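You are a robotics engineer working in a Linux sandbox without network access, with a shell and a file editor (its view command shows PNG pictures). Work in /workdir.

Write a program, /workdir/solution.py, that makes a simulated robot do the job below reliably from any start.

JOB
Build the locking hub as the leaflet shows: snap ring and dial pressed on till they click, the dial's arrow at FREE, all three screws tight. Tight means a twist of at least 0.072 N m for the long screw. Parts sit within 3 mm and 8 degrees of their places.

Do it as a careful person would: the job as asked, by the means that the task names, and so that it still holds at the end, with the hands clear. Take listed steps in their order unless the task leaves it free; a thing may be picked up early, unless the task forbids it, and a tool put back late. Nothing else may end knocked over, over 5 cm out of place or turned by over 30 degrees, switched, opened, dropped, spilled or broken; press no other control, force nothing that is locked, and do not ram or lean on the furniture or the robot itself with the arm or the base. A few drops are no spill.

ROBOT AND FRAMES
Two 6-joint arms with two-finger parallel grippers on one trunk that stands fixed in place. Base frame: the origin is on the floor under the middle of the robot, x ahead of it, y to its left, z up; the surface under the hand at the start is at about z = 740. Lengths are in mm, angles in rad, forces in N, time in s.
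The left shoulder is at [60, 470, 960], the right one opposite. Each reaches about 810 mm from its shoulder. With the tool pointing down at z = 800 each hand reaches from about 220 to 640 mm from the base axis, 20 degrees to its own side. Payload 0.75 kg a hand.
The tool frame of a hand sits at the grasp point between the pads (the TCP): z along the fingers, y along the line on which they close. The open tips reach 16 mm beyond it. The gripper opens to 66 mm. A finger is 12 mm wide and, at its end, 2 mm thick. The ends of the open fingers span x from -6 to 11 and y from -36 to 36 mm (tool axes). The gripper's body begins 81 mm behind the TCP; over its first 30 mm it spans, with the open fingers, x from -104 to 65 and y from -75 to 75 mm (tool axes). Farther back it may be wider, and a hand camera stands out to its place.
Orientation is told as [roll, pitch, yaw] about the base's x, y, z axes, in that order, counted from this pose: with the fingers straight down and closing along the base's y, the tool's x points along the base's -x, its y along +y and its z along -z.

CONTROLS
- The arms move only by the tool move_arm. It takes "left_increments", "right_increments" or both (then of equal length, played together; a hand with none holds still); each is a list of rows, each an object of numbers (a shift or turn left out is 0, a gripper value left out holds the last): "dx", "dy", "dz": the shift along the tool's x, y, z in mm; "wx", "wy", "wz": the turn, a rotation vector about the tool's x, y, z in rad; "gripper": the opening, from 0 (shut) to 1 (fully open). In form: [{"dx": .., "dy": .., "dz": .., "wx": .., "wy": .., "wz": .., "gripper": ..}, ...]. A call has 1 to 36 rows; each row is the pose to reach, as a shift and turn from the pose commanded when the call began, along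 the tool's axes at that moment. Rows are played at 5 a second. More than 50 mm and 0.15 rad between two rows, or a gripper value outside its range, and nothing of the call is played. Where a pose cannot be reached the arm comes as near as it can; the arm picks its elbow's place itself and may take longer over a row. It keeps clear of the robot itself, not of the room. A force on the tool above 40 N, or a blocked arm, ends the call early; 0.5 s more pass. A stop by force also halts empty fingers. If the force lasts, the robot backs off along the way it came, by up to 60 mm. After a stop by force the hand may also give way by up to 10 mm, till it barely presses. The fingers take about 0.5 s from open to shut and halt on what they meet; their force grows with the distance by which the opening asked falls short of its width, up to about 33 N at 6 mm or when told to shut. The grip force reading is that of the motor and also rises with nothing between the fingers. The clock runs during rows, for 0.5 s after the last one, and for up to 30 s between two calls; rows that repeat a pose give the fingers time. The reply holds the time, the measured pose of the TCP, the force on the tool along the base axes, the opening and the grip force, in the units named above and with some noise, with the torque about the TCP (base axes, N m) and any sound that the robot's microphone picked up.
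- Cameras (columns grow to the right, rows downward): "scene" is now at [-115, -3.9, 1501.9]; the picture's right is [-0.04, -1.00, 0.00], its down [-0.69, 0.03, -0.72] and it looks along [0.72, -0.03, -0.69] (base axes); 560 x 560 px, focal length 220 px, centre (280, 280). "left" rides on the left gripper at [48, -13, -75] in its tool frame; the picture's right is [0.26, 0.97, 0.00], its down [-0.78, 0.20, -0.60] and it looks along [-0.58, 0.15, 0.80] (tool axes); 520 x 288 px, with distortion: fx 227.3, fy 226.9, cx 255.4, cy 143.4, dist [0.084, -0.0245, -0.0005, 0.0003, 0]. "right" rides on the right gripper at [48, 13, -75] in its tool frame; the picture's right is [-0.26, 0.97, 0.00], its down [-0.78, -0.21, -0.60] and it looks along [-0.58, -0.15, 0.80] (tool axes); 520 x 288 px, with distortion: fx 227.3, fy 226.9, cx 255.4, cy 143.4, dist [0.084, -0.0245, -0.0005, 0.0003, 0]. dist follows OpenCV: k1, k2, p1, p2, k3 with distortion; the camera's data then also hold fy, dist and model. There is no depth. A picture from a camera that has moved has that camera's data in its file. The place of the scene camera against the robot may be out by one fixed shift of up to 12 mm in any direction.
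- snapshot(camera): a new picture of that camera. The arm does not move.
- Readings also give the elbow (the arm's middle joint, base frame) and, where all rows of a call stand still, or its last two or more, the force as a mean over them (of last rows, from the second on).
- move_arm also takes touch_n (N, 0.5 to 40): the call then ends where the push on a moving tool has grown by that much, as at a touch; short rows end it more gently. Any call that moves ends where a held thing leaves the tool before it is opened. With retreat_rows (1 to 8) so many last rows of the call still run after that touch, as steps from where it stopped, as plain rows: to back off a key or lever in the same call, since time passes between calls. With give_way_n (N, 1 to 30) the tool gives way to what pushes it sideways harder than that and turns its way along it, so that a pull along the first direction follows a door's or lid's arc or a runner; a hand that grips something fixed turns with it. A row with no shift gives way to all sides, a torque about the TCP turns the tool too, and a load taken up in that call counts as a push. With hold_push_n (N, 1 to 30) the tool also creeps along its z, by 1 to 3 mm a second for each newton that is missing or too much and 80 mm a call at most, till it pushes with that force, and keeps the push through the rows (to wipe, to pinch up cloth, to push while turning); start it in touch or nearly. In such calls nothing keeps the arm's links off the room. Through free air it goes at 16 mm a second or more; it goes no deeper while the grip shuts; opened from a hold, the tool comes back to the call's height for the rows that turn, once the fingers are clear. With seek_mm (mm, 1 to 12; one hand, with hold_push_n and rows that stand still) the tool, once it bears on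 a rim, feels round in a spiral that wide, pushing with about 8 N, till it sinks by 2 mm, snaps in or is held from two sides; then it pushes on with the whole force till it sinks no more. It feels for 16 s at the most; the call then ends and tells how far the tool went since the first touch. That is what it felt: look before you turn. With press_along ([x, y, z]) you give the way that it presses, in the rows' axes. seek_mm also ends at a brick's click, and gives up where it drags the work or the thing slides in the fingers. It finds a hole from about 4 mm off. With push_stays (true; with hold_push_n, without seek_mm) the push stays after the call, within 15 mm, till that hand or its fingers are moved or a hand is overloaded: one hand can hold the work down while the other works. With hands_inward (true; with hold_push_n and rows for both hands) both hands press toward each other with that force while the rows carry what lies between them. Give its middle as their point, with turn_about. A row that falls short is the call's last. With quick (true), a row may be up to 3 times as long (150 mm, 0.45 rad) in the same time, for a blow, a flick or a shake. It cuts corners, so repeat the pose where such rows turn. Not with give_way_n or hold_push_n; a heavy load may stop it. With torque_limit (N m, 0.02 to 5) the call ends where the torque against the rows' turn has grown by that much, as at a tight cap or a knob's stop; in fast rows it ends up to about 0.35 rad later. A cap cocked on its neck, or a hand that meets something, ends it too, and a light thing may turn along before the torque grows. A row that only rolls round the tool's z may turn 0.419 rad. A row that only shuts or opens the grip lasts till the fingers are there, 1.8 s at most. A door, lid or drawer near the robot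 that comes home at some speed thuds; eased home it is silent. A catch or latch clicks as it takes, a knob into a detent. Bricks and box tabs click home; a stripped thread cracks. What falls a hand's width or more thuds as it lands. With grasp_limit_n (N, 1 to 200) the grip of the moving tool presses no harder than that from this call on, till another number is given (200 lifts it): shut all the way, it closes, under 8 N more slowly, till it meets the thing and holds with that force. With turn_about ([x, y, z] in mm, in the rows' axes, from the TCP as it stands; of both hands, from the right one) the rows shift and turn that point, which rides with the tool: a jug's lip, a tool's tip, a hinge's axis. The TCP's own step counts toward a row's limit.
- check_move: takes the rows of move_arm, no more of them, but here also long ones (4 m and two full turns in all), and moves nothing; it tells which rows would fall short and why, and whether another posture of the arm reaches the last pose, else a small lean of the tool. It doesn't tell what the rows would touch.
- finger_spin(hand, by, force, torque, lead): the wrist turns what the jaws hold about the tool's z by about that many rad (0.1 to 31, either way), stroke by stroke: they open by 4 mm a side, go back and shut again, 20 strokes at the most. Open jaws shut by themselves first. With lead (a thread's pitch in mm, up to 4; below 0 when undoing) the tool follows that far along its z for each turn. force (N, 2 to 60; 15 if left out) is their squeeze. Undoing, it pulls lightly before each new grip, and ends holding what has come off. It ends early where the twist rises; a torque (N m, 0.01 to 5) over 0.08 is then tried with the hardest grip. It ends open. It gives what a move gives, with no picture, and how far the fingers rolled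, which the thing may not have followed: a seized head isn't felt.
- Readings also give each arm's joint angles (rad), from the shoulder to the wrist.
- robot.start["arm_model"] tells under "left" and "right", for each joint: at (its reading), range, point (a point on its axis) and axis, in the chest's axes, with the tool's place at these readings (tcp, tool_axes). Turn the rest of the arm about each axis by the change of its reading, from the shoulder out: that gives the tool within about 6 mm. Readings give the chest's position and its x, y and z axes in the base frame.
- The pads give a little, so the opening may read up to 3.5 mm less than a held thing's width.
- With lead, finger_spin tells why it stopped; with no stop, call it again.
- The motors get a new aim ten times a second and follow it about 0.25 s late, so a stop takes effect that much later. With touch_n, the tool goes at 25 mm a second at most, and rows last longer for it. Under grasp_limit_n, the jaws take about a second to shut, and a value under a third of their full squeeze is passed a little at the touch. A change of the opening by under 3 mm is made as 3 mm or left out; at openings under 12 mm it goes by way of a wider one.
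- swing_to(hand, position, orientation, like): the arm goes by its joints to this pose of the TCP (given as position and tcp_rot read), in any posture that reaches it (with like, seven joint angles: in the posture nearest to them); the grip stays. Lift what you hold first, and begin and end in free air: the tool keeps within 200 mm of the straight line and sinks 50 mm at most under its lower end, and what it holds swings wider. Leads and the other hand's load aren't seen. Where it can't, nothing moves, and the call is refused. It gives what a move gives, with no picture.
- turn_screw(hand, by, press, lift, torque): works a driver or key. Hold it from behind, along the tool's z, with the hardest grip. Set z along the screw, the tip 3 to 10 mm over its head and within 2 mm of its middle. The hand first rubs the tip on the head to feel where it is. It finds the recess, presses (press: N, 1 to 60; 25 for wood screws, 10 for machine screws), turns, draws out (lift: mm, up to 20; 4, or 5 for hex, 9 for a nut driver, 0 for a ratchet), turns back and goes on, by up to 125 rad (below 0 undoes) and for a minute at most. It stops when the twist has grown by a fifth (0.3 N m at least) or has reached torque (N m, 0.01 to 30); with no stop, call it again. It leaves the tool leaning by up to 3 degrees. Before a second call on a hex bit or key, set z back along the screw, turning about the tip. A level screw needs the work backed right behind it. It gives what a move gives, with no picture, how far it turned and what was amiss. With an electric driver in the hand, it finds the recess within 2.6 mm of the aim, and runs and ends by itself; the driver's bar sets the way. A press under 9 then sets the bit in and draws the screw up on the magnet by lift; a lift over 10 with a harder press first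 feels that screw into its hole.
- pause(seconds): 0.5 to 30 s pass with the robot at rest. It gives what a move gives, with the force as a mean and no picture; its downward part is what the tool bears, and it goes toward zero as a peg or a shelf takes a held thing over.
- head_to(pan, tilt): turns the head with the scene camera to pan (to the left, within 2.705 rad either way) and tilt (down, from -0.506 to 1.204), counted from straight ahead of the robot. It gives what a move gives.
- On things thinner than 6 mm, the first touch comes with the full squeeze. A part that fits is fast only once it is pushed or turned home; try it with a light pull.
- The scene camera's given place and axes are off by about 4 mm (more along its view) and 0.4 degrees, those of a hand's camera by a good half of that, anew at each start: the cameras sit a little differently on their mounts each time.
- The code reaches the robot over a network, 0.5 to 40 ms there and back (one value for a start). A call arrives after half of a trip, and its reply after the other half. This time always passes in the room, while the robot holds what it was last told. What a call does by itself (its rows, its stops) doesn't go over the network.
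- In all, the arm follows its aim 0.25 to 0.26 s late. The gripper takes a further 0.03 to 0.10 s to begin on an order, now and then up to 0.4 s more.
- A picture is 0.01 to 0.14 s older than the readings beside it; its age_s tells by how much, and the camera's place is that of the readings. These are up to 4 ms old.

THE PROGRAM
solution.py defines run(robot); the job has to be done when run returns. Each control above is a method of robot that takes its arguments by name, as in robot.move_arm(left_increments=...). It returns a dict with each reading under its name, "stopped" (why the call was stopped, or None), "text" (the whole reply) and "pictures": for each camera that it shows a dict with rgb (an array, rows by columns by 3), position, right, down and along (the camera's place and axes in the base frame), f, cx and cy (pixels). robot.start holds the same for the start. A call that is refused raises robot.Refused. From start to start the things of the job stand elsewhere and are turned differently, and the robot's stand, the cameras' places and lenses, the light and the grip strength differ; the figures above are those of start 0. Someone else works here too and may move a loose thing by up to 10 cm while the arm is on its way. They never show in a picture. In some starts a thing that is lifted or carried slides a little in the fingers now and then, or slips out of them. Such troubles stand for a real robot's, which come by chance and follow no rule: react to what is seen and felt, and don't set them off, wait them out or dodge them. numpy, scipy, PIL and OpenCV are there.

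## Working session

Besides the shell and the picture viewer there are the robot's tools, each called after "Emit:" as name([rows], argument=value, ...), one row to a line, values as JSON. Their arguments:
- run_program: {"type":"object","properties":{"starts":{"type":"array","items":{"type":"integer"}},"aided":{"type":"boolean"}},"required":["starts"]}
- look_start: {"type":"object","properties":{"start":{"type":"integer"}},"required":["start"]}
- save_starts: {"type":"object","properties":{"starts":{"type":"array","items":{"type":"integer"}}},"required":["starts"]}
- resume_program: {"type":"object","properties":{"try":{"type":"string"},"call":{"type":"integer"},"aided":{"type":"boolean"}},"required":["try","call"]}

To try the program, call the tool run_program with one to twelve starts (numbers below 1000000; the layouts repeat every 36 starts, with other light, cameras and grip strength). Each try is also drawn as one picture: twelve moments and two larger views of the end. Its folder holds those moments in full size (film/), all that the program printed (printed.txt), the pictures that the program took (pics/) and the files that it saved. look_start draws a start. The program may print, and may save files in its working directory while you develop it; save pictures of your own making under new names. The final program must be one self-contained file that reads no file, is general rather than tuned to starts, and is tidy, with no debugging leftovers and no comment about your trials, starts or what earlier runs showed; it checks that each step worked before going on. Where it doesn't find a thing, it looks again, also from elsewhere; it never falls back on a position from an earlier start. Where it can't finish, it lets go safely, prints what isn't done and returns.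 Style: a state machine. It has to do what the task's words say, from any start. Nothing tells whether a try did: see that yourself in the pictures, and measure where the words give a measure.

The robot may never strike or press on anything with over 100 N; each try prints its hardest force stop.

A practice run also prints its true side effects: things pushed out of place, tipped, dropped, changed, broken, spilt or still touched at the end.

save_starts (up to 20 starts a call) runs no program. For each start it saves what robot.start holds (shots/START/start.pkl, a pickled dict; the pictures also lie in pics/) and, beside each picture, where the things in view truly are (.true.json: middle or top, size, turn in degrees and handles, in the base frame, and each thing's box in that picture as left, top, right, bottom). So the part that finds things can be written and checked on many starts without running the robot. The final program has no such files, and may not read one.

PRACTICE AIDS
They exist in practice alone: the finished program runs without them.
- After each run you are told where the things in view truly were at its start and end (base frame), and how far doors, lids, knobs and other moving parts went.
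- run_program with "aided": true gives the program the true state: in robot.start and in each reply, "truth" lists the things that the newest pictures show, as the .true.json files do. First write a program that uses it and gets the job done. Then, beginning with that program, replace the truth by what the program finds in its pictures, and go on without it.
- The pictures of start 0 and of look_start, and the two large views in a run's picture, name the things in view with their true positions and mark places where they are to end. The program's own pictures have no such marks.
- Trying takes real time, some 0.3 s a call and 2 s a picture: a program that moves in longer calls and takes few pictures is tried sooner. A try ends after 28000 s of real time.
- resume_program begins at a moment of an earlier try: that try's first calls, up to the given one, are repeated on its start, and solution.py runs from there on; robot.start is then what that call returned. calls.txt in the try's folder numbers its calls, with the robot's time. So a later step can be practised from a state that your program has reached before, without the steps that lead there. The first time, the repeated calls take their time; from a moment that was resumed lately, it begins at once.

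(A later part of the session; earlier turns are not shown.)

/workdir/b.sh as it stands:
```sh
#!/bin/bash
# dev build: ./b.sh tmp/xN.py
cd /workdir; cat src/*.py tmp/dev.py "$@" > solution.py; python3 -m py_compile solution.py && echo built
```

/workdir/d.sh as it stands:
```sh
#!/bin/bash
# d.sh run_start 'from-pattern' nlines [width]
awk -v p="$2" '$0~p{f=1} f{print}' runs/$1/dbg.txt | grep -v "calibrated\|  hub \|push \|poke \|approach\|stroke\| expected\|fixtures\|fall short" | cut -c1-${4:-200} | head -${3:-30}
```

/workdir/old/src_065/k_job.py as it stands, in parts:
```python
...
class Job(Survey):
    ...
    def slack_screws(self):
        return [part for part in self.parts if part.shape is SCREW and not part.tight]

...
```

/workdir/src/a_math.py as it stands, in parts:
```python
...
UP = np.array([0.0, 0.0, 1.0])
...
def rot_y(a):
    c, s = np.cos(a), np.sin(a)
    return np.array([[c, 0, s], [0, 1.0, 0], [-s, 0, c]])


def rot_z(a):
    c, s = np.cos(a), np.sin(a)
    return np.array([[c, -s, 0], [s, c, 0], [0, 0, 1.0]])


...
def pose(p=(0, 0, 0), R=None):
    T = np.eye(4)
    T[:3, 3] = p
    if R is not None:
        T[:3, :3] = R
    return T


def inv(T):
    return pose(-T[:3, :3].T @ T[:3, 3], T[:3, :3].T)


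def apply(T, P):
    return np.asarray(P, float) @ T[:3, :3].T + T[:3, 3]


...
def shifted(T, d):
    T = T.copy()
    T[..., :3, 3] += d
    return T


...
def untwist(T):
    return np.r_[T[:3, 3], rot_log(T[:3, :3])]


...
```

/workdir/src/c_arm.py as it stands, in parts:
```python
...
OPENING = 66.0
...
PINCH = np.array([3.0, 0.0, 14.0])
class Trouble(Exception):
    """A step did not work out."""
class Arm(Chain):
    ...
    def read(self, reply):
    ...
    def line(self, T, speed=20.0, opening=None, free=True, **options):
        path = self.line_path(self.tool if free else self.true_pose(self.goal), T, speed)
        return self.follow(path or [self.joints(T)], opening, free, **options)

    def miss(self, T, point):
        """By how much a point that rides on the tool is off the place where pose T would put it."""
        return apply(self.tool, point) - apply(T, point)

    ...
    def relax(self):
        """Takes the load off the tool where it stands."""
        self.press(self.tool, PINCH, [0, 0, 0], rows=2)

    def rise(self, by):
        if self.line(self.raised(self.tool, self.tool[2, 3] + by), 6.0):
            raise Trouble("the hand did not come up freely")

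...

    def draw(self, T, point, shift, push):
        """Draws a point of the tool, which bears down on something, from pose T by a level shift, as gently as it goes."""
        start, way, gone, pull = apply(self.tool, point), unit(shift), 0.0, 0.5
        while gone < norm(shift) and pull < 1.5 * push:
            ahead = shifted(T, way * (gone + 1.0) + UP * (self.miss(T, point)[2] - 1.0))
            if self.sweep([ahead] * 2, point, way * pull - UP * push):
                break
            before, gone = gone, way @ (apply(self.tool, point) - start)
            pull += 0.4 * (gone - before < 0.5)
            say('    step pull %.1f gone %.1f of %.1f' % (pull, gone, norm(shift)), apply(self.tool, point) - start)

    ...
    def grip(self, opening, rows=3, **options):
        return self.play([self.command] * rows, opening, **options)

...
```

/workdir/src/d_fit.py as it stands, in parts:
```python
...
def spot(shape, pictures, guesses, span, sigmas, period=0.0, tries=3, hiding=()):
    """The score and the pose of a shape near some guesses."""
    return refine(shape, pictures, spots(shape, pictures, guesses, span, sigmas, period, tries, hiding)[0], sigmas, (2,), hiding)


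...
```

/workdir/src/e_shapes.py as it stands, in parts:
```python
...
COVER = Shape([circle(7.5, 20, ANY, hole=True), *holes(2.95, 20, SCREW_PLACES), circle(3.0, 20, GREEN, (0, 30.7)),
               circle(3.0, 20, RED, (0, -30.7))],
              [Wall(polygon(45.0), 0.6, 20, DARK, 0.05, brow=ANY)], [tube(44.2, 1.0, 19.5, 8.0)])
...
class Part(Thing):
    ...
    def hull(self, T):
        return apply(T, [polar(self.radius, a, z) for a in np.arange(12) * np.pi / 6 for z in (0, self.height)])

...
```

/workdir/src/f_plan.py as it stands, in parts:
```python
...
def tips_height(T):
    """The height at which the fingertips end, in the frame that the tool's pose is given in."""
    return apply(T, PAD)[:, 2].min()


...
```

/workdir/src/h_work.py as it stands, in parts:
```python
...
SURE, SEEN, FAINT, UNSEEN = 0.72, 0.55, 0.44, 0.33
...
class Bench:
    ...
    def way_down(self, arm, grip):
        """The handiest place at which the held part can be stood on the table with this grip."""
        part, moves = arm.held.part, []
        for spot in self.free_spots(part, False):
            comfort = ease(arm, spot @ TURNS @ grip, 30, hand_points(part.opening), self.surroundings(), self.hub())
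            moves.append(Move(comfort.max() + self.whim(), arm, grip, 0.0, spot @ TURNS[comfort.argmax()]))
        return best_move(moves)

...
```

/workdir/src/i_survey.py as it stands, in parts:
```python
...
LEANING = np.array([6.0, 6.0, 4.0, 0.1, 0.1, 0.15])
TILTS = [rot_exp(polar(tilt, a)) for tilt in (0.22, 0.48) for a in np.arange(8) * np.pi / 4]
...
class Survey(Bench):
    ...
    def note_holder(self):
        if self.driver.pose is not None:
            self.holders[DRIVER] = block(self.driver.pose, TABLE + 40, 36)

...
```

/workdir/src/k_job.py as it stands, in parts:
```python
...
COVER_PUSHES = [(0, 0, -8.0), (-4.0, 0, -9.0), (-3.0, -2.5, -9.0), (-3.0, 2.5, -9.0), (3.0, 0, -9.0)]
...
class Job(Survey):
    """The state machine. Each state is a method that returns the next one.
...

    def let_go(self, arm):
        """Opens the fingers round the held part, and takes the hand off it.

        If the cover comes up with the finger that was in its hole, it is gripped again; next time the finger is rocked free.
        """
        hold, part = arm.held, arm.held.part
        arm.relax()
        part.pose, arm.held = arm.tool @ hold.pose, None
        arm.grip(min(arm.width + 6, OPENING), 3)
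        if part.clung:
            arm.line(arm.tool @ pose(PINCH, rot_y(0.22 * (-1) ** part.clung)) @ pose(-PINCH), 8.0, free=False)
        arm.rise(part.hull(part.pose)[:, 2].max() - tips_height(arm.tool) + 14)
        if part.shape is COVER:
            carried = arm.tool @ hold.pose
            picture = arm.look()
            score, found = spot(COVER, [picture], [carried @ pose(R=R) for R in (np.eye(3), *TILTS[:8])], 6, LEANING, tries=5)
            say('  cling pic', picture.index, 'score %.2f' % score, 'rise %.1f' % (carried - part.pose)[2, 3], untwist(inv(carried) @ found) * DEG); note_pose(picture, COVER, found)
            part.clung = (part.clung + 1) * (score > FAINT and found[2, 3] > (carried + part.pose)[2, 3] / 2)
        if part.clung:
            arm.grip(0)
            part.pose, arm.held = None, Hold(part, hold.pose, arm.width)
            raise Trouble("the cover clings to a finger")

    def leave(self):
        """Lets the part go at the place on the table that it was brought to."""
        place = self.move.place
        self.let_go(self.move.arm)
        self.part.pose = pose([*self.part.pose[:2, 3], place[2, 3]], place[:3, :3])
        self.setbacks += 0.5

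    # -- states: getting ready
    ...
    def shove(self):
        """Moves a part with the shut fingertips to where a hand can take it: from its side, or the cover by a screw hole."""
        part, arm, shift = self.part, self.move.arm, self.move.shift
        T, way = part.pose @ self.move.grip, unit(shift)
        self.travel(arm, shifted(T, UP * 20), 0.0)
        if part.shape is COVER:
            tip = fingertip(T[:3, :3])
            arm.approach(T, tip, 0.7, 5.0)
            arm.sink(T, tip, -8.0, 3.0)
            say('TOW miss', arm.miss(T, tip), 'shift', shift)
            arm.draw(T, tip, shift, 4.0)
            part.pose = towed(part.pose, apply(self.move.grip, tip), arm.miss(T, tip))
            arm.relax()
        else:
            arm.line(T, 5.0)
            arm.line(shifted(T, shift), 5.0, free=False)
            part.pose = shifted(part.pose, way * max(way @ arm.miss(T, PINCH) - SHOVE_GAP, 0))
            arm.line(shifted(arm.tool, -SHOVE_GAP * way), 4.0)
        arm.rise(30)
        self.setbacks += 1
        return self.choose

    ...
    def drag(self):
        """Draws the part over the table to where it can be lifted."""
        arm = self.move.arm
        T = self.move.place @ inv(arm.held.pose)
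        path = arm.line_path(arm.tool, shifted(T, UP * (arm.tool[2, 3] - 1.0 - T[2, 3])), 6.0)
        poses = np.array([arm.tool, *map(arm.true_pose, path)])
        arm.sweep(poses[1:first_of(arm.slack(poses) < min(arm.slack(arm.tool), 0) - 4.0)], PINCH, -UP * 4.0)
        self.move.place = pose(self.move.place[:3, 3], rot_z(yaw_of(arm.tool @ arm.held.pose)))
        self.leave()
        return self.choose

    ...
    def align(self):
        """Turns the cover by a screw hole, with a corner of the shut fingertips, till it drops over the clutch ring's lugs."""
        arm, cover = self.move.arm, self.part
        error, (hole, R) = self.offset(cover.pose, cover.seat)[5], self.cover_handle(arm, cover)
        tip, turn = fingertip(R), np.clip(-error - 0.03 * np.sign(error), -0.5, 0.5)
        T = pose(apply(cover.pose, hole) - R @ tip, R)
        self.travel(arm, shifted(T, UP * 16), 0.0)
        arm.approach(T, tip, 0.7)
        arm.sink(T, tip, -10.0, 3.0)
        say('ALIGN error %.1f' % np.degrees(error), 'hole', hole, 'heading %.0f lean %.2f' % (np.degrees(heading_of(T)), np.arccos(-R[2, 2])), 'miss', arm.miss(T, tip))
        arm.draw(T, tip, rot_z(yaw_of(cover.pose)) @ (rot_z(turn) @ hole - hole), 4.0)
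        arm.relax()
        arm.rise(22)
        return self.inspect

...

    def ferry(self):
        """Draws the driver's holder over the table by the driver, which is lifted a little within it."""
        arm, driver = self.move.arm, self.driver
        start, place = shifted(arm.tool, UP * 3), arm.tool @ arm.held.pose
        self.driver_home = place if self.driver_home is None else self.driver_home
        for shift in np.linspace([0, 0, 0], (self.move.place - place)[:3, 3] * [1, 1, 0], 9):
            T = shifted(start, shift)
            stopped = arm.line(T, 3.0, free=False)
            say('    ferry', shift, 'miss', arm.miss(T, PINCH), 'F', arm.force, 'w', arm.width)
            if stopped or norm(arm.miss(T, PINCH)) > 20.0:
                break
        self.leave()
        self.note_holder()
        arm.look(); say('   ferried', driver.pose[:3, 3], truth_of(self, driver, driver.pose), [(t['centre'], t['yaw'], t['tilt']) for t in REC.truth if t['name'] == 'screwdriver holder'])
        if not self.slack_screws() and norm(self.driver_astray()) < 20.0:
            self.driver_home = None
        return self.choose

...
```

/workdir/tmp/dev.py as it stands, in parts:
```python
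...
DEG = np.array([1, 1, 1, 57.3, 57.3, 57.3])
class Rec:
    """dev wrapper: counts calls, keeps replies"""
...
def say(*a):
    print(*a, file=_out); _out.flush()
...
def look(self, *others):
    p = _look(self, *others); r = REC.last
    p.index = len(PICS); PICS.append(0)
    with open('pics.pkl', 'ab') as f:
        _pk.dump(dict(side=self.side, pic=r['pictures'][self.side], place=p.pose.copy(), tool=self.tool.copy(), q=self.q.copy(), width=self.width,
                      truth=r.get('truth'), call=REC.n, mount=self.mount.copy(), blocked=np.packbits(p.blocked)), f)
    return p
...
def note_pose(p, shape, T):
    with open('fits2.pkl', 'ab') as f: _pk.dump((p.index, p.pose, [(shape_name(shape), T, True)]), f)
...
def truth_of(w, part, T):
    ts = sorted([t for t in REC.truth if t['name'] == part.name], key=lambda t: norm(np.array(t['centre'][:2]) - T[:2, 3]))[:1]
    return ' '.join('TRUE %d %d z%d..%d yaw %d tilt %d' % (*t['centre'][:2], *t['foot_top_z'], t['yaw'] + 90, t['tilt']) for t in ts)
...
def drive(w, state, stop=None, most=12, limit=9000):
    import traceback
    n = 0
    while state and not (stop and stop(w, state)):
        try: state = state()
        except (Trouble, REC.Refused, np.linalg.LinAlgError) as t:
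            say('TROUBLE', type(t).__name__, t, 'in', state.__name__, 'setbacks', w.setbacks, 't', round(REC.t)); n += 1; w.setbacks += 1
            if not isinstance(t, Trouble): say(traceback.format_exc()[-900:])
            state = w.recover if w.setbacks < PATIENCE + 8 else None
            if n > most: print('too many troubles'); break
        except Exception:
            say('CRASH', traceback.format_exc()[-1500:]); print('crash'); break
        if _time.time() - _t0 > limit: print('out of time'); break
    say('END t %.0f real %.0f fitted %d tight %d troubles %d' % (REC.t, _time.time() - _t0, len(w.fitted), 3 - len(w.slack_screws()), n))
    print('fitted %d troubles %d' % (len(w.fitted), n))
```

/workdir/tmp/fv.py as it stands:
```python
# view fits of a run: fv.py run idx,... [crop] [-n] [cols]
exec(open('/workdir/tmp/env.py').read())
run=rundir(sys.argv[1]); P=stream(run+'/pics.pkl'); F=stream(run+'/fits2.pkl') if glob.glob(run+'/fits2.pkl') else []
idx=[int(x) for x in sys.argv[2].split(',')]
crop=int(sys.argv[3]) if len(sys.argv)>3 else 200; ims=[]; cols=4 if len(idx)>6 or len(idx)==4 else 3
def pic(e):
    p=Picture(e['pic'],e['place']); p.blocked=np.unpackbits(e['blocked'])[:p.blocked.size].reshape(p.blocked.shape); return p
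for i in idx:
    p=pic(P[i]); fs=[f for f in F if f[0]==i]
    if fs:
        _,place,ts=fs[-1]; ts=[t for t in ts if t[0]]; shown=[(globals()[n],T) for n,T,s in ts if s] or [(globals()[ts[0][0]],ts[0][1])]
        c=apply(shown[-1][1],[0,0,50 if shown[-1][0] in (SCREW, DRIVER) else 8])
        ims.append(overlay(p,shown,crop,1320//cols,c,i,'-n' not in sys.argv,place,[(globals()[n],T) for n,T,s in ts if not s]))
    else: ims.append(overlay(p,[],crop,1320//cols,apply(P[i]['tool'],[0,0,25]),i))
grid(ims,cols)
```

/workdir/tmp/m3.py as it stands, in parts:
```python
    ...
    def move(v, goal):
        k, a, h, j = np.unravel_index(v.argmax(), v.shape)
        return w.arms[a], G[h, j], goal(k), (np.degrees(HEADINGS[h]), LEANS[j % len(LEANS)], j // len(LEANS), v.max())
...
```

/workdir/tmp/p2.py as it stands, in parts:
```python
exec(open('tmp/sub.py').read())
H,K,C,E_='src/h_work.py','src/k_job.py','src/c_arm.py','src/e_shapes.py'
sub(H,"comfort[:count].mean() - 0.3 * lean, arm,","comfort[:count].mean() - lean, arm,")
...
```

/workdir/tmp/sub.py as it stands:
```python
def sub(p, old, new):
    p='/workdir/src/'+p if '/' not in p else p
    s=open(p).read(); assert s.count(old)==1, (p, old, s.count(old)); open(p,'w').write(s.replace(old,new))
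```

Emit:
run_program(starts=[92,101,57,60,33,23], aided=true)

```text
start 92: the program ran to its end; ended at 367 s after 258 calls; force stops 0; side effects: none; picture: runs/066_start92/film.png
truly, at the start (base frame, mm): dowel pin middle [468.0, 220.0, 753.0], turned -64.0 degrees; dowel pin middle [338.0, 339.0, 753.0], turned 52.0 degrees; bronze thrust washer middle [424.0, 371.0, 766.0], turned -85.0 degrees; drive gear middle [410.0, 145.0, 750.0], turned -168.0 degrees; return spring middle [511.0, 396.0, 765.0], turned -110.0 degrees; hub body middle [404.0, -47.0, 757.0], turned -160.0 degrees; clutch ring middle [489.0, -155.0, 747.0], turned -5.0 degrees; nylon cam middle [432.0, -274.0, 753.0], turned 114.0 degrees; hub cover middle [660.0, 82.0, 750.0], turned 142.0 degrees; snap ring middle [425.0, 301.0, 767.0], turned -85.0 degrees; long screw middle [685.0, 303.0, 784.0], turned -116.0 degrees; long screw middle [667.0, 267.0, 784.0], turned -116.0 degrees; long screw middle [649.0, 231.0, 784.0], turned -116.0 degrees; hub dial middle [511.0, 28.0, 752.0], turned -164.0 degrees; stubby screwdriver middle [696.0, -91.0, 794.0], turned -105.0 degrees; gear board middle [460.0, 364.0, 753.0], turned -85.0 degrees
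truly, at the end (base frame, mm): dowel pin middle [468.0, 220.0, 753.0], turned -64.0 degrees; bronze thrust washer middle [424.0, 371.0, 766.0], turned -85.0 degrees; drive gear middle [410.0, 145.0, 750.0], turned -168.0 degrees; return spring middle [511.0, 396.0, 765.0], turned -110.0 degrees; hub body middle [404.0, -47.0, 757.0], turned -160.0 degrees; clutch ring middle [489.0, -155.0, 747.0], turned -5.0 degrees; nylon cam middle [432.0, -274.0, 753.0], turned 114.0 degrees; hub cover middle [660.0, 82.0, 750.0], turned 142.0 degrees; long screw middle [685.0, 303.0, 784.0], turned -116.0 degrees; long screw middle [667.0, 267.0, 784.0], turned -116.0 degrees; long screw middle [649.0, 231.0, 784.0], turned -116.0 degrees; hub dial middle [511.0, 28.0, 752.0], turned -164.0 degrees; gear board middle [460.0, 364.0, 753.0], turned -85.0 degrees; long screw holder middle [667.0, 267.0, 766.0], turned -116.0 degrees
fitted 0 troubles 0
fitted 0 troubles 0
fitted 0 troubles 0
fitted 0 troubles 0
fitted 0 troubles 0
fitted 0 troubles 0
fitted 0 troubles 0
fitted 0 troubles 0

start 101: the program ran to its end; ended at 329 s after 261 calls; force stops 0; side effects: none; picture: runs/066_start101/film.png
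truly, at the start (base frame, mm): dowel pin middle [516.0, 356.0, 753.0], turned 66.0 degrees; dowel pin middle [573.0, 454.0, 753.0], turned -66.0 degrees; bronze thrust washer middle [367.0, 389.0, 766.0], turned -93.0 degrees; drive gear middle [309.0, 332.0, 756.0], turned 81.0 degrees; return spring middle [574.0, 95.0, 757.0], turned -72.0 degrees; hub body middle [367.0, 75.0, 757.0], turned 96.0 degrees; clutch ring middle [366.0, -147.0, 747.0], turned -179.0 degrees; nylon cam middle [446.0, -36.0, 753.0], turned 56.0 degrees; hub cover middle [554.0, -4.0, 750.0], turned -8.0 degrees; snap ring middle [358.0, 319.0, 767.0], turned -93.0 degrees; long screw middle [584.0, 361.0, 784.0], turned -79.0 degrees; long screw middle [592.0, 321.0, 784.0], turned -79.0 degrees; long screw middle [599.0, 282.0, 784.0], turned -79.0 degrees; hub dial middle [507.0, -196.0, 752.0], turned 120.0 degrees; gear board middle [402.0, 377.0, 753.0], turned -93.0 degrees; washer board middle [425.0, -850.0, 754.0], turned -90.0 degrees
truly, at the end (base frame, mm): dowel pin middle [516.0, 356.0, 753.0], turned 66.0 degrees; bronze thrust washer middle [367.0, 389.0, 766.0], turned -93.0 degrees; drive gear middle [309.0, 332.0, 756.0], turned 81.0 degrees; return spring middle [574.0, 95.0, 757.0], turned -72.0 degrees; hub body middle [367.0, 75.0, 757.0], turned 96.0 degrees; clutch ring middle [366.0, -147.0, 747.0], turned -179.0 degrees; nylon cam middle [446.0, -36.0, 753.0], turned 56.0 degrees; hub cover middle [625.0, -57.0, 750.0], turned -8.0 degrees; snap ring middle [358.0, 319.0, 767.0], turned -93.0 degrees; long screw middle [584.0, 361.0, 784.0], turned -79.0 degrees; long screw middle [599.0, 282.0, 784.0], turned -79.0 degrees; hub dial middle [507.0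, -196.0, 752.0], turned 120.0 degrees; gear board middle [402.0, 377.0, 753.0], turned -93.0 degrees; long screw holder middle [592.0, 321.0, 766.0], turned -79.0 degrees; stubby screwdriver middle [613.0, -168.0, 794.0], turned -92.0 degrees; screwdriver holder middle [612.0, -164.0, 760.0], turned -94.0 degrees
fitted 0 troubles 0
fitted 0 troubles 0
fitted 0 troubles 0
fitted 0 troubles 0
fitted 0 troubles 0
fitted 0 troubles 0
fitted 0 troubles 0
fitted 0 troubles 0

start 57: the program ran to its end; ended at 340 s after 280 calls; force stops 0; side effects: none; picture: runs/066_start57/film.png
truly, at the start (base frame, mm): dowel pin middle [448.0, 309.0, 765.0], turned -167.0 degrees; bronze thrust washer middle [365.0, 353.0, 766.0], turned -87.0 degrees; drive gear middle [603.0, 191.0, 750.0], turned 27.0 degrees; return spring middle [298.0, 290.0, 753.0], turned -32.0 degrees; hub body middle [347.0, -87.0, 757.0], turned -42.0 degrees; clutch ring middle [416.0, -265.0, 747.0], turned 9.0 degrees; nylon cam middle [562.0, 13.0, 753.0], turned 162.0 degrees; hub cover middle [332.0, 99.0, 750.0], turned -140.0 degrees; snap ring middle [363.0, 282.0, 767.0], turned -87.0 degrees; long screw middle [599.0, 371.0, 784.0], turned -97.0 degrees; long screw middle [594.0, 331.0, 784.0], turned -97.0 degrees; long screw middle [589.0, 291.0, 784.0], turned -97.0 degrees; hub dial middle [607.0, -114.0, 752.0], turned 33.0 degrees; gear board middle [401.0, 344.0, 753.0], turned -87.0 degrees; stubby screwdriver middle [518.0, -156.0, 794.0], turned -87.0 degrees; screwdriver holder middle [516.0, -152.0, 760.0], turned -81.0 degrees
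truly, at the end (base frame, mm): dowel pin middle [448.0, 309.0, 765.0], turned -167.0 degrees; dowel pin middle [492.0, 100.0, 761.0], turned 85.0 degrees; bronze thrust washer middle [365.0, 353.0, 766.0], turned -87.0 degrees; drive gear middle [603.0, 191.0, 750.0], turned 27.0 degrees; return spring middle [298.0, 290.0, 753.0], turned -32.0 degrees; hub body middle [347.0, -87.0, 757.0], turned -42.0 degrees; clutch ring middle [416.0, -265.0, 747.0], turned 9.0 degrees; nylon cam middle [562.0, 13.0, 753.0], turned 162.0 degrees; hub cover middle [307.0, 32.0, 750.0], turned -90.0 degrees; snap ring middle [363.0, 282.0, 767.0], turned -87.0 degrees; hub dial middle [607.0, -114.0, 752.0], turned 33.0 degrees; gear board middle [401.0, 344.0, 753.0], turned -87.0 degrees; long screw holder middle [594.0, 331.0, 766.0], turned -97.0 degrees; stubby screwdriver middle [518.0, -156.0, 794.0], turned -87.0 degrees; screwdriver holder middle [516.0, -152.0, 760.0], turned -81.0 degrees
fitted 0 troubles 0
fitted 0 troubles 0
fitted 0 troubles 0
fitted 0 troubles 0
fitted 0 troubles 0
fitted 0 troubles 0
fitted 0 troubles 0
fitted 0 troubles 0
fitted 0 troubles 0
fitted 0 troubles 0

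start 60: the program ran to its end; ended at 352 s after 282 calls; force stops 0; side effects: none; picture: runs/066_start60/film.png
truly, at the start (base frame, mm): dowel pin middle [403.0, 138.0, 753.0], turned -107.0 degrees; dowel pin middle [418.0, 260.0, 765.0], turned 157.0 degrees; bronze thrust washer middle [332.0, 275.0, 766.0], turned -83.0 degrees; drive gear middle [450.0, 103.0, 758.0], turned 170.0 degrees; return spring middle [321.0, 428.0, 753.0], turned -41.0 degrees; hub body middle [299.0, -101.0, 757.0], turned -71.0 degrees; clutch ring middle [340.0, -303.0, 747.0], turned 69.0 degrees; nylon cam middle [566.0, -102.0, 753.0], turned 168.0 degrees; hub cover middle [322.0, 19.0, 750.0], turned -92.0 degrees; snap ring middle [335.0, 205.0, 767.0], turned -83.0 degrees; long screw middle [530.0, 222.0, 784.0], turned -92.0 degrees; long screw middle [528.0, 182.0, 784.0], turned -92.0 degrees; hub dial middle [475.0, -104.0, 752.0], turned -151.0 degrees; gear board middle [367.0, 269.0, 753.0], turned -83.0 degrees; long screw holder middle [528.0, 182.0, 766.0], turned -92.0 degrees; stubby screwdriver middle [555.0, -209.0, 794.0], turned -59.0 degrees
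truly, at the end (base frame, mm): bronze thrust washer middle [332.0, 275.0, 766.0], turned -83.0 degrees; drive gear middle [450.0, 103.0, 758.0], turned 170.0 degrees; return spring middle [321.0, 428.0, 753.0], turned -41.0 degrees; hub body middle [299.0, -101.0, 757.0], turned -71.0 degrees; clutch ring middle [340.0, -303.0, 747.0], turned 69.0 degrees; nylon cam middle [566.0, -102.0, 753.0], turned 168.0 degrees; hub cover middle [312.0, 18.0, 750.0], turned -90.0 degrees; snap ring middle [335.0, 205.0, 767.0], turned -83.0 degrees; hub dial middle [475.0, -104.0, 752.0], turned -151.0 degrees; gear board middle [367.0, 269.0, 753.0], turned -83.0 degrees; stubby screwdriver middle [555.0, -209.0, 794.0], turned -59.0 degrees; long screw holder middle [528.0, 182.0, 766.0], turned -92.0 degrees; screwdriver holder middle [551.0, -206.0, 760.0], turned -52.0 degrees
fitted 0 troubles 0
fitted 0 troubles 0
fitted 0 troubles 0
fitted 0 troubles 0
fitted 0 troubles 0
fitted 0 troubles 0
fitted 0 troubles 0
fitted 0 troubles 0
fitted 0 troubles 0
fitted 0 troubles 0

start 33: the program ran to its end; ended at 351 s after 275 calls; force stops 0; side effects: none; picture: runs/066_start33/film.png
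truly, at the start (base frame, mm): dowel pin middle [431.0, 367.0, 765.0], turned -8.0 degrees; dowel pin middle [378.0, 458.0, 753.0], turned 102.0 degrees; bronze thrust washer middle [393.0, 334.0, 766.0], turned -88.0 degrees; drive gear middle [310.0, 261.0, 750.0], turned -170.0 degrees; return spring middle [518.0, 161.0, 760.0], turned -81.0 degrees; hub body middle [363.0, 37.0, 757.0], turned 71.0 degrees; clutch ring middle [375.0, -330.0, 747.0], turned 59.0 degrees; nylon cam middle [533.0, -218.0, 753.0], turned -27.0 degrees; hub cover middle [547.0, -48.0, 750.0], turned -92.0 degrees; snap ring middle [390.0, 264.0, 767.0], turned -88.0 degrees; long screw middle [581.0, 343.0, 784.0], turned -99.0 degrees; long screw middle [575.0, 304.0, 784.0], turned -99.0 degrees; long screw middle [569.0, 264.0, 784.0], turned -99.0 degrees; hub dial middle [433.0, -179.0, 752.0], turned 168.0 degrees; gear board middle [428.0, 325.0, 753.0], turned -88.0 degrees; long screw holder middle [575.0, 304.0, 766.0], turned -99.0 degrees
truly, at the end (base frame, mm): dowel pin middle [431.0, 367.0, 765.0], turned -8.0 degrees; bronze thrust washer middle [393.0, 334.0, 766.0], turned -88.0 degrees; drive gear middle [310.0, 261.0, 750.0], turned -170.0 degrees; return spring middle [518.0, 161.0, 760.0], turned -81.0 degrees; hub body middle [363.0, 37.0, 757.0], turned 71.0 degrees; clutch ring middle [375.0, -330.0, 747.0], turned 59.0 degrees; nylon cam middle [533.0, -218.0, 753.0], turned -27.0 degrees; hub cover middle [355.0, 153.0, 750.0], turned -92.0 degrees; snap ring middle [390.0, 264.0, 767.0], turned -88.0 degrees; hub dial middle [433.0, -179.0, 752.0], turned 168.0 degrees; gear board middle [428.0, 325.0, 753.0], turned -88.0 degrees; long screw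 holder middle [575.0, 304.0, 766.0], turned -99.0 degrees; stubby screwdriver middle [660.0, -222.0, 794.0], turned -68.0 degrees
fitted 0 troubles 0
fitted 0 troubles 0
fitted 0 troubles 0
fitted 0 troubles 0
fitted 0 troubles 0
fitted 0 troubles 0
fitted 0 troubles 0
fitted 0 troubles 0
fitted 0 troubles 0

start 23: the program ran to its end; ended at 517 s after 399 calls; force stops 0; side effects: none; picture: runs/066_start23/film.png
truly, at the start (base frame, mm): dowel pin middle [450.0, 161.0, 753.0], turned 159.0 degrees; bronze thrust washer middle [403.0, 310.0, 766.0], turned -89.0 degrees; drive gear middle [666.0, 244.0, 750.0], turned 157.0 degrees; return spring middle [368.0, 95.0, 753.0], turned -167.0 degrees; hub body middle [619.0, 30.0, 757.0], turned 24.0 degrees; clutch ring middle [388.0, -310.0, 747.0], turned -89.0 degrees; nylon cam middle [689.0, -212.0, 753.0], turned 14.0 degrees; hub cover middle [377.0, -38.0, 750.0], turned 9.0 degrees; snap ring middle [399.0, 240.0, 767.0], turned -89.0 degrees; long screw middle [566.0, 354.0, 784.0], turned -83.0 degrees; long screw middle [571.0, 315.0, 784.0], turned -83.0 degrees; long screw middle [576.0, 275.0, 784.0], turned -83.0 degrees; hub dial middle [473.0, -158.0, 752.0], turned 124.0 degrees; gear board middle [438.0, 301.0, 753.0], turned -89.0 degrees; long screw holder middle [571.0, 315.0, 766.0], turned -83.0 degrees; stubby screwdriver middle [666.0, -88.0, 794.0], turned -74.0 degrees
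truly, at the end (base frame, mm): dowel pin middle [450.0, 161.0, 753.0], turned 159.0 degrees; dowel pin middle [299.0, 281.0, 753.0], turned 58.0 degrees; bronze thrust washer middle [403.0, 310.0, 766.0], turned -89.0 degrees; drive gear middle [666.0, 244.0, 750.0], turned 157.0 degrees; return spring middle [341.0, 141.0, 753.0], turned -166.0 degrees; hub body middle [619.0, 30.0, 757.0], turned 24.0 degrees; clutch ring middle [388.0, -310.0, 747.0], turned -89.0 degrees; nylon cam middle [689.0, -212.0, 753.0], turned 14.0 degrees; hub cover middle [356.0, -8.0, 750.0], turned -90.0 degrees; snap ring middle [399.0, 240.0, 767.0], turned -89.0 degrees; hub dial middle [473.0, -158.0, 752.0], turned 124.0 degrees; gear board middle [438.0, 301.0, 753.0], turned -89.0 degrees; long screw holder middle [571.0, 315.0, 766.0], turned -83.0 degrees
fitted 0 troubles 0
fitted 0 troubles 0
fitted 0 troubles 0
fitted 0 troubles 0
fitted 0 troubles 1
fitted 0 troubles 0
fitted 0 troubles 0
fitted 0 troubles 0
fitted 0 troubles 0
fitted 0 troubles 0
fitted 0 troubles 0
```

```bash
cd /workdir; for s in 92 101; do echo "## $s"; ./d.sh 066_start$s '== c0' 60 190 | grep -v "hand pics"; done; for s in 57 60 33 23; do echo "## $s"; grep "ROUND\|miss (\|cling\|TROUBLE\|width\|dropped\|after\|CRASH" runs/066_start$s/dbg.txt | cut -c1-130 | tr '\n' '|' | sed 's/|ROUND/\nROUND/g; s/  */ /g'; echo; done
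```

```text
## 92
== c0 call 171 t 211 real 437
END t 211 real 437 fitted 0 tight 0 troubles 0
STUDY driver pic 53 score 0.69 change -15 cross 160 cost 0.31
END t 222 real 449 fitted 0 tight 0 troubles 0
PLAN stubby screwdriver right worth 3.69 at [701. -88. 746.] tilt 0.02 lean 1.00 heading 20 turn 0 [603.18  -2.61] False  t 222
  first pic 54 score 0.66 [-3.3 -2.3 -0.3 -0.6  1.5  0.8] TRUE 696 -91 z745..843 yaw -15 tilt 84
  second pic 55 score [0.56 0.43] [-0.4  3.1  1.2  0.3  0.4  0.1] [699.14 -91.05 746.42]
  miss [-0.6   0.42  0.45]
  width 32.5 force 32.8
    ferry [0. 0. 0.] miss [-0.4  -0.31 -3.16] F [-0.2  0.9 -3. ] w 32.6
    ferry [-11.93  10.88   0.  ] miss [  8.07 -12.22  -3.1 ] F [10.6  6.3 -6.4] w 31.8
    ferry [-23.86  21.76   0.  ] miss [ 14.4  -21.59  -3.06] F [12.9  6.9 -6.7] w 31.2
   ferried [689.22 -90.81 745.54] TRUE 695 -90 z745..843 yaw -24 tilt 85 []
END t 253 real 487 fitted 0 tight 0 troubles 0
STUDY driver pic 57 score 0.61 change 25 cross 95 cost 0.31
END t 261 real 494 fitted 0 tight 0 troubles 0
PLAN stubby screwdriver right worth 3.74 at [689. -91. 746.] tilt 0.02 lean 0.90 heading 25 turn 0 [597.5   -9.06] False  t 261
  first pic 58 score 0.82 [  3.8 -10.1  -0.6   0.7  -1.4  -0.2] TRUE 695 -90 z745..843 yaw -24 tilt 85
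PLAN stubby screwdriver right worth 3.67 at [699. -86. 745.] tilt 0.03 lean 1.10 heading 15 turn 0 [603.08  -2.72] False  t 274
  first pic 59 score 0.78 [ 1.5  1.2  0.   0.7 -0.5  0.2] TRUE 695 -90 z745..843 yaw -24 tilt 85
  second pic 60 score [0.77 0.52] [ 0.2  0.2  0.4 -0.6  0.5 -0.2] [697.37 -84.66 745.53]
  miss [-0.9  -0.96 -2.93]
  width 30.7 force 33.1
    ferry [0. 0. 0.] miss [-0.02  0.23 -3.11] F [ 0.2 -0.3  2.6] w 30.7
    ferry [-11.78  10.21   0.  ] miss [ 7.04 -9.43 -2.89] F [12.6  5.9 -8.3] w 30.7
    ferry [-23.56  20.42   0.  ] miss [ 10.6  -14.9   -1.97] F [13.1  7.1 -7.7] w 30.7
    ferry [-35.33  30.63   0.  ] miss [ 16.07 -24.21  -0.95] F [12.3  4.9 -7.1] w 30.7
   ferried [678.73 -78.83 745.06] TRUE 686 -83 z745..843 yaw -21 tilt 85 []
END t 310 real 558 fitted 0 tight 0 troubles 0
STUDY driver pic 62 score 0.75 change 7 cross 101 cost 0.31
END t 319 real 568 fitted 0 tight 3 troubles 0
PLAN stubby screwdriver right worth 2.40 at [679. -79. 745.] tilt 0.03 lean 0.90 heading 41 turn 0 [690.61 -89.66] False  t 319
  first pic 63 score 0.85 [ -1.3 -11.4  -0.8   0.5  -0.2  -0.6] TRUE 686 -83 z745..843 yaw -21 tilt 85
PLAN stubby screwdriver right worth 2.33 at [690. -78. 744.] tilt 0.03 lean 0.90 heading 31 turn 0 [698.61 -97.66] False  t 327
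  first pic 64 score 0.88 [-0.4  0.7  0.4  0.5 -0.2 -0.4] TRUE 686 -83 z745..843 yaw -21 tilt 85
  second pic 65 score [0.89 0.69] [ 0.5  0.1  0.4 -0.2  0.3  0.1] [689.43 -77.94 745.11]
  miss [0.67 0.14 0.27]
  width 33.3 force 32.8
    ferry [0. 0. 0.] miss [-0.    0.01 -3.  ] F [-3.1 -2.1  2.7] w 33.3
    ferry [ 1.19 -2.54  0.  ] miss [-1.1   2.35 -3.  ] F [-0.9  0.7  3.2] w 33.3
    ferry [ 2.38 -5.07  0.  ] miss [-2.29  4.89 -2.99] F [-2.6  0.6  2.1] w 33.3
    ferry [ 3.57 -7.61  0.  ] miss [-3.47  7.43 -3.08] F [6.2 5.8 3.7] w 33.3
    ferry [  4.76 -10.15   0.  ] miss [-4.65  9.99 -3.06] F [9.3 6.7 4.5] w 33.3
    ferry [  5.95 -12.68   0.  ] miss [-5.83 12.53 -3.04] F [10.1  9.3  3.1] w 33.3
    ferry [  7.14 -15.22   0.  ] miss [-7.13 14.97 -3.04] F [10.9  9.2  3.2] w 33.3
    ferry [  8.33 -17.76   0.  ] miss [-8.43 17.32 -2.94] F [10.7  9.7  3.7] w 33.3
    ferry [  9.52 -20.29  -0.  ] miss [-9.72 19.45 -2.84] F [9.8 8.6 2.8] w 33.3
   ferried [688.99 -77.36 744.33] TRUE 686 -83 z745..843 yaw -24 tilt 85 []
END t 360 real 618 fitted 0 tight 3 troubles 0
HOME None
END t 367 real 623 fitted 0 tight 3 troubles 0
## 101
== c0 call 167 t 202 real 430
END t 202 real 430 fitted 0 tight 0 troubles 0
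STUDY driver pic 53 score 0.73 change 4 cross 5 cost -0.03
END t 214 real 441 fitted 0 tight 0 troubles 0
PLAN stubby screwdriver right worth 4.28 at [ 615. -166.  745.] tilt 0.01 lean 0.95 heading -25 turn 0 None False  t 214
  first pic 54 score 0.75 [-1.4 -3.7  0.2 -0.8  0.3 -0.7] TRUE 614 -167 z745..843 yaw -10 tilt 84
  second pic 55 score [0.75 0.64] [ 0.2  0.4  0.2  0.1  0.2 -0.1] [ 614.43 -169.01  745.12]
  miss [ 0.58 -0.58  0.26]
  width 34.7 force 32.9
  odds [(10, np.float64(0.53)), (11, np.float64(0.74)), (12, np.float64(1.0))] pivot 0.04
END t 232 real 466 fitted 0 tight 0 troubles 0
   stowed TRUE 611 -167 z744..844 yaw 12 tilt 83
END t 267 real 516 fitted 0 tight 0 troubles 0
STUDY driver pic 60 score 0.74 change -8 cross 86 cost -0.05
END t 274 real 521 fitted 0 tight 0 troubles 0
PLAN stubby screwdriver right worth 4.27 at [ 614. -168.  746.] tilt 0.01 lean 0.95 heading 56 turn 0 None False  t 274
  first pic 61 score 0.63 [-3.4  5.3  2.1  3.8 -1.   1. ] TRUE 611 -167 z744..844 yaw 12 tilt 83
  second pic 62 score [0.58 0.63] [ 1.2 -3.8 -1.8 -3.7 -0.9  0.3] [ 612.23 -166.23  746.51]
  miss [0.12 0.37 0.48]
  width 34.7 force 33.2
  odds [(10, np.float64(0.4)), (11, np.float64(0.65)), (12, np.float64(1.0))] pivot 0.02
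END t 294 real 538 fitted 0 tight 0 troubles 0
   stowed TRUE 613 -168 z745..844 yaw -2 tilt 83
END t 323 real 583 fitted 0 tight 0 troubles 0
HOME None
END t 329 real 590 fitted 0 tight 3 troubles 0
## 57
ROUND 0 12| miss (0, 0, -12.0) [-1.21 2.15 -3.66]| width 41.1 force 32.9| cling pic 57 score 0.17 rise 25.8 [-1.17 -6.08 -0.06 9.57 6.35 -2.9 ]| dropped TRUE 305 33 z740..760 yaw 1 tilt 0| after TRUE 305 33 z740..760 yaw 1 tilt 0
ROUND 1 16| miss (0, 0, -16.0) [-1.05 1.98 -4.29]| width 40.2 force 33.3| cling pic 63 score 0.12 rise 26.4 [ -5.83 -6.28 0.34 -14.45 -0.19 -1.95]| dropped TRUE 308 35 z740..760 yaw -1 tilt 0| after TRUE 308 35 z740..760 yaw -1 tilt 0
ROUND 2 10| miss (0, 0, -10.0) [-0.62 1.86 -3.52]| width 40.1 force 33.2| cling pic 69 score 0.16 rise 26.6 [-9.11 -5.46 -0.15 11.89 9.6 0.95]| dropped TRUE 309 33 z740..760 yaw 0 tilt 0| after TRUE 309 33 z740..760 yaw 0 tilt 0
ROUND 3 20| miss (0, 0, -20.0) [-0.81 1.72 -3.87]| width 40.2 force 33.2| cling pic 75 score 0.21 rise 26.6 [ -4.7 -8. -0.01 -19.34 -7.68 -2.03]| dropped TRUE 307 32 z740..760 yaw 0 tilt 0| after TRUE 307 32 z740..760 yaw 0 tilt 0|
## 60
ROUND 0 12| miss (0, 0, -12.0) [ 0.83 0.58 -3.64]| width 40.3 force 33.0| cling pic 56 score 0.20 rise 24.1 [ 2.92 5.83 0.72 8.32 11.22 1.28]| dropped TRUE 310 13 z740..760 yaw 1 tilt 0| after TRUE 310 13 z740..760 yaw 1 tilt 0
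ROUND 1 16| miss (0, 0, -16.0) [-1.57 2.84 -4.21]| width 40.1 force 32.6| cling pic 62 score 0.16 rise 27.8 [ 3.62 0.06 -0.7 -8.71 8.41 0.71]| dropped TRUE 314 15 z740..760 yaw 0 tilt 0| after TRUE 314 15 z740..760 yaw 0 tilt 0
ROUND 2 10| miss (0, 0, -10.0) [-0.49 1.32 -4.42]| width 40.1 force 32.2| cling pic 68 score 0.13 rise 25.5 [ 5.08 4.73 -0.12 8.17 9.13 1.27]| dropped TRUE 313 15 z740..760 yaw 0 tilt 0| after TRUE 313 15 z740..760 yaw 0 tilt 0
ROUND 3 20| miss (0, 0, -20.0) [-0.84 1.34 -4.63]| width 40.1 force 33.1| cling pic 74 score 0.18 rise 26.2 [ -0.22 -5.03 -1.98 -3.02 -16.39 -1.39]| dropped TRUE 312 18 z740..760 yaw 0 tilt 0| after TRUE 312 18 z740..760 yaw 0 tilt 0|
## 33
ROUND 0 12| miss (0, 0, -12.0) [-0.67 1.26 0.85]| miss (-4.0, 0, -9.0) [-0.68 1.35 0.8 ]| miss (-3.0, -2.5, -9.0) [-0.58 1.76 0.89]| miss (-3.0, 2.5, -9.0) [-1.06 4.02 1.08]| miss (3.0, 0, -9.0) [-2.66 7.26 1.05]| width 41.9 force 10.4| cling pic 55 score 0.14 rise 25.3 [ 2.33 0.14 -0.54 -0.81 -12.12 -0.4 ]
ROUND 1 16| miss (0, 0, -16.0) [-0.77 -0.46 -3.29]| width 40.0 force 33.3| cling pic 59 score 0.12 rise 26.8 [-2.89 5.23 -0.61 9.51 -9.07 -0.33]| dropped TRUE 354 150 z740..760 yaw 0 tilt 0| after TRUE 354 150 z740..760 yaw 0 tilt 0
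ROUND 2 10| miss (0, 0, -10.0) [-1.6 0.94 -4.45]| width 40.4 force 33.1| cling pic 65 score 0.22 rise 27.0 [-1.89 -7.01 0.71 -6.29 9.93 -2.2 ]| dropped TRUE 356 155 z740..760 yaw -1 tilt 0| after TRUE 356 155 z740..760 yaw -1 tilt 0
ROUND 3 20| miss (0, 0, -20.0) [-1.91 1.44 -4.58]| width 40.4 force 33.5| cling pic 71 score 0.21 rise 29.5 [-3. -4.59 -0.62 -8.93 4.84 1.2 ]| dropped TRUE 355 153 z740..760 yaw -2 tilt 0| after TRUE 355 153 z740..760 yaw -2 tilt 0|
## 23
ROUND 0 12| miss (0, 0, -12.0) [ 0.4 0.66 -3.52]| width 41.2 force 28.2| cling pic 56 score 0.19 rise 26.5 [-9.64 7.87 -0.58 1.22 -4.62 -0.32]| dropped TRUE 359 -6 z740..760 yaw 0 tilt 0| after TRUE 359 -6 z740..760 yaw 0 tilt 0
ROUND 1 16| miss (0, 0, -16.0) [-1.07 1.2 -3.05]| width 41.4 force 28.4| cling pic 62 score 0.66 rise 23.7 [ 2.52 -2.1 -3.94 -2. -0.77 -0.11]|TROUBLE Trouble the cover clings to a finger in drop setbacks 0 t 296| after TRUE 364 -11 z740..760 yaw 0 tilt 0
ROUND 2 10| miss (0, 0, -10.0) [-0. 1.51 -3.95]| width 41.7 force 28.2| cling pic 103 score 0.19 rise 28.1 [ -1.05 5.4 -0.55 -8.42 -10.11 -0.23]| dropped TRUE 360 -15 z740..760 yaw 0 tilt 0| after TRUE 360 -15 z740..760 yaw 0 tilt 0
ROUND 3 20| miss (0, 0, -20.0) [-2.04 1.11 -3.93]| width 41.0 force 27.8| cling pic 109 score 0.19 rise 23.7 [ 2.23 -7.59 0.58 11.38 6.85 1.09]| dropped TRUE 355 -8 z740..764 yaw 0 tilt 2| after TRUE 356 -8 z740..762 yaw 0 tilt 1|
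```

```bash
cd /workdir; ./d.sh 066_start23 'ROUND 1' 24 170; grep -n "" runs/066_start23/calls.txt | sed -n 205,222p | cut -c1-170; python3 tmp/fv.py 066_start23 56,62 260
```

```text
ROUND 1 16
PLAN hub cover left worth 2.30 at [364.  -9. 740.] tilt 0.00 lean 0.00 heading 50 turn 0 None False  t 258
  first pic 59 score 0.89 [ 1.3  1.6  0.3  0.7 -1.2 -0. ] TRUE 359 -6 z740..760 yaw 0 tilt 0
  second pic 60 score [0.87 0.81] [-0.4 -0.  -0.4  0.   0.2 -0.1] [364.52  -7.26 739.91]
  miss (0, 0, -16.0) [-1.07  1.2  -3.05]
  width 41.4 force 28.4
  hand pics [61] part [0.7] hub [] w 41.4 slid [-0.6  0.6  0.7 -0.4  0.7  0.1]
END t 288 real 601 fitted 0 tight 0 troubles 0
  cling pic 62 score 0.66 rise 23.7 [ 2.52 -2.1  -3.94 -2.   -0.77 -0.11]
TROUBLE Trouble the cover clings to a finger in drop setbacks 0 t 296
END t 302 real 619 fitted 0 tight 0 troubles 1
  after TRUE 364 -11 z740..760 yaw 0 tilt 0
ROUND 2 10
 sought hub cover 0.90 0 (array([369., -12., 741.]), 0) TRUE 364 -11 z740..760 yaw 0 tilt 0
  streak 0.57 [584. 239.]
 sought long screw 0.63 4 (array([582., 313., 751.]), 0) TRUE 571 315 z752..816 yaw 7 tilt 0
END t 404 real 796 fitted 0 tight 0 troubles 0
PLAN hub cover left worth 2.30 at [369. -12. 740.] tilt 0.00 lean 0.00 heading -150 turn 0 None False  t 404
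  first pic 100 score 0.86 [ 0.1 -0.5  0.6  0.  -0.1 -0. ] TRUE 364 -11 z740..760 yaw 0 tilt 0
  second pic 101 score [0.85 0.88] [-0.1  0.4 -0.2 -0.2 -0.4  0.1] [369.28 -12.13 740.68]
  miss (0, 0, -10.0) [-0.    1.51 -3.95]
  width 41.7 force 28.2
  hand pics [102] part [0.84] hub [] w 41.7 slid [-0.6  0.8 -0.5  0.   0.2  0. ]
END t 468 real 863 fitted 0 tight 0 troubles 0
205:205 268.2 s move_arm
206:206 269.3 s move_arm
207:207 269.3 s snapshot
208:208 270.7 s move_arm
209:209 272.8 s move_arm
210:210 274.9 s move_arm
211:211 277.1 s move_arm
212:212 278.4 s move_arm
213:213 279.3 s move_arm
214:214 285.2 s move_arm
215:215 286.4 s move_arm
216:216 287.7 s move_arm
217:217 287.7 s snapshot
218:218 287.9 s check_move
219:219 289.6 s move_arm
220:220 290.7 s move_arm
221:221 291.7 s move_arm
222:222 293.0 s move_arm
```

View /workdir/tmp/v.png

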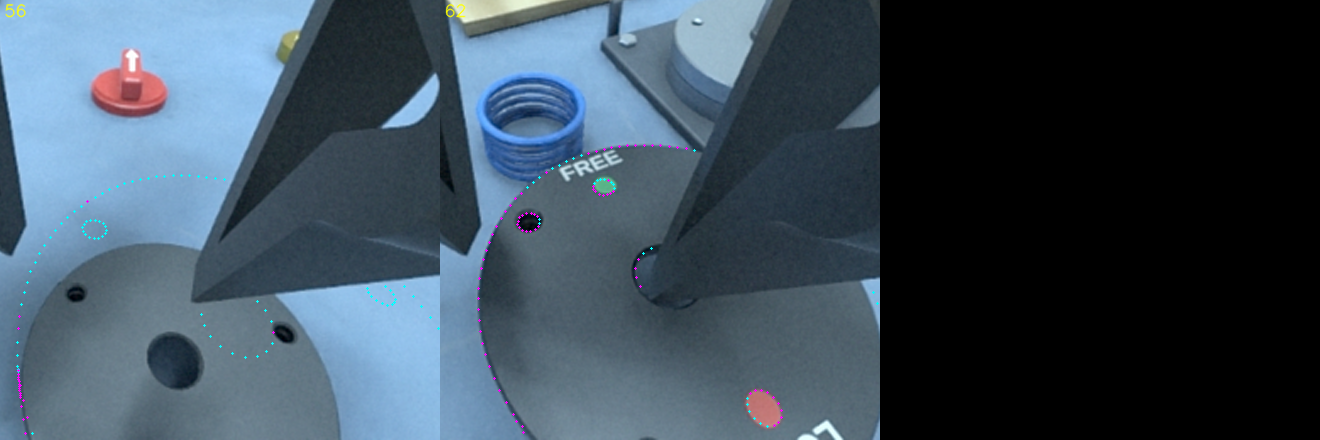

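```bash
cd /workdir; export OMP_NUM_THREADS=1 OPENBLAS_NUM_THREADS=1; python3 - <<'E'
exec(open('tmp/sub.py').read())
s=open('src/k_job.py').read()
a=s.index('    def let_go(self, arm):'); b=s.index('    def leave(self):')
s=s[:a]+'''    def let_go(self, arm):
        """Opens the fingers round the held part, and takes the hand off it.

        If the cover comes up with the finger that was in its hole, it is gripped again; next time the finger is rocked free.
        """
        hold, part = arm.held, arm.held.part
        arm.relax()
        T, part.pose, arm.held = arm.tool, arm.tool @ hold.pose, None
        arm.grip(min(arm.width + 6, OPENING), 3)
        if part.clung:
            arm.line(T @ pose(PINCH, rot_y(0.22 * (-1) ** part.clung)) @ pose(-PINCH), 8.0, free=False)
            say('  rocked', arm.miss(T, PINCH), arm.force)
        arm.rise(part.hull(part.pose)[:, 2].max() - tips_height(arm.tool) + 14)
        part.clung = part.clung + 1 if part.shape is COVER and self.clings(arm, hold) else 0
        if part.clung:
            arm.line(T, 5.0, free=False)
            arm.grip(0)
            part.pose, arm.held = None, hold
            raise Trouble("the cover clings to a finger")

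    def clings(self, arm, hold):
        """Whether a part that was let go shows nearer to where the hand would carry it than to where it was left."""
        part, carried = hold.part, arm.tool @ hold.pose
        guesses = [shifted(carried, -UP * 2) @ pose(R=R) for R in (np.eye(3), *TILTS[:8])]
        picture = arm.look()
        score, found = spot(part.shape, [picture], guesses, 6, LEANING, tries=5)
        say('  cling pic', picture.index, 'score %.2f' % score, 'rise %.1f' % (carried - part.pose)[2, 3], untwist(inv(carried) @ found) * DEG); note_pose(picture, COVER, found)
        return score > FAINT and found[2, 3] > (carried + part.pose)[2, 3] / 2

'''+s[b:]
a=s.index('    def ferry(self):'); b=s.index('        self.leave()\n        self.note_holder()')
s=s[:a]+'''    def ferry(self):
        """Draws the driver's holder over the table by the driver."""
        arm, driver = self.move.arm, self.driver
        place = arm.tool @ arm.held.pose
        self.driver_home = place if self.driver_home is None else self.driver_home
        arm.draw(arm.tool, apply(arm.held.pose, UP * 30), (self.move.place - place)[:3, 3] * [1, 1, 0], 0.0, 12.0)
'''+s[b:]
open('src/k_job.py','w').write(s)
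sub('c_arm.py','def draw(self, T, point, shift, push):','def draw(self, T, point, shift, push=4.0, most=6.0):')
sub('c_arm.py','pull < 1.5 * push:','pull < most:')
sub('k_job.py','arm.draw(T, tip, shift, 4.0)','arm.draw(T, tip, shift)')
sub('k_job.py','(rot_z(turn) @ hole - hole), 4.0)','(rot_z(turn) @ hole - hole))')
E
cat > tmp/x34.py <<'E'

def run(robot):
    w = Job(Rec(robot)); n = int(os.getcwd().split('start')[-1].split('/')[0]) % 36
    drive(w, w.prepare, lambda w, s: s == w.choose, 3)
    w.begun = True
    if n != 23:
        for s in w.parts[10:13]: s.cross = 0.0
        if n != 20:
            for s in w.parts[10:13]: s.tight = True
            w.driver_home = shifted(w.driver.pose, {0: [30, 80, 0], 31: [-70, 30, 0], 29: [60, -50, 0]}[n])
            real = w.driver.pose
        def step():
            w.part, w.setbacks = w.driver, 0
            if w.slack_screws(): drive(w, w.study, lambda w, s: s == w.choose, 3)
            drive(w, w.plan, lambda w, s: s in (w.choose, w.tighten), 3)
            if w.move.arm and w.move.arm.held: drive(w, w.stow, lambda w, s: s == w.choose, 3)
        step()
        if n == 20: step()
        else: w.driver_home = real
        for s in w.parts[10:13]: s.tight = True
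        if w.driver_home is not None: step()
        say('HOME', w.driver_home)
        return drive(w, w.finish)
    cover = w.part = w.parts[9]
    for k, push in enumerate((16, 16, 16, 16)):
        COVER_PUSHES[0] = (0, 0, -float(push)); w.setbacks = 0; w.part = cover
        say('ROUND', k, push)
        if cover.pose is None: drive(w, w.search, lambda w, s: s in (w.plan, w.choose), 2)
        drive(w, w.plan, lambda w, s: s in (w.choose, w.insert, w.set_down), 3)
        arm = w.move.arm
        if not arm or not arm.held: continue
        def drop():
            down = w.way_down(arm, w.move.grip)
            if down.worth >= 0: w.move = down
            cover.clung = (1, 2, 0, 0)[k]
            return w.set_down
        drive(w, drop, lambda w, s: s == w.choose, 4)
        arm.look(); say('  after', truth_of(w, cover, w.move.place), None if cover.pose is None else cover.pose[:2, 3])
    drive(w, w.finish)
E
sed -i "s/    print('fitted %d troubles %d' % (len(w.fitted), n))/    if stop is None: print('fitted %d troubles %d' % (len(w.fitted), n))/" tmp/dev.py
./b.sh tmp/x34.py
```

```text
built
```

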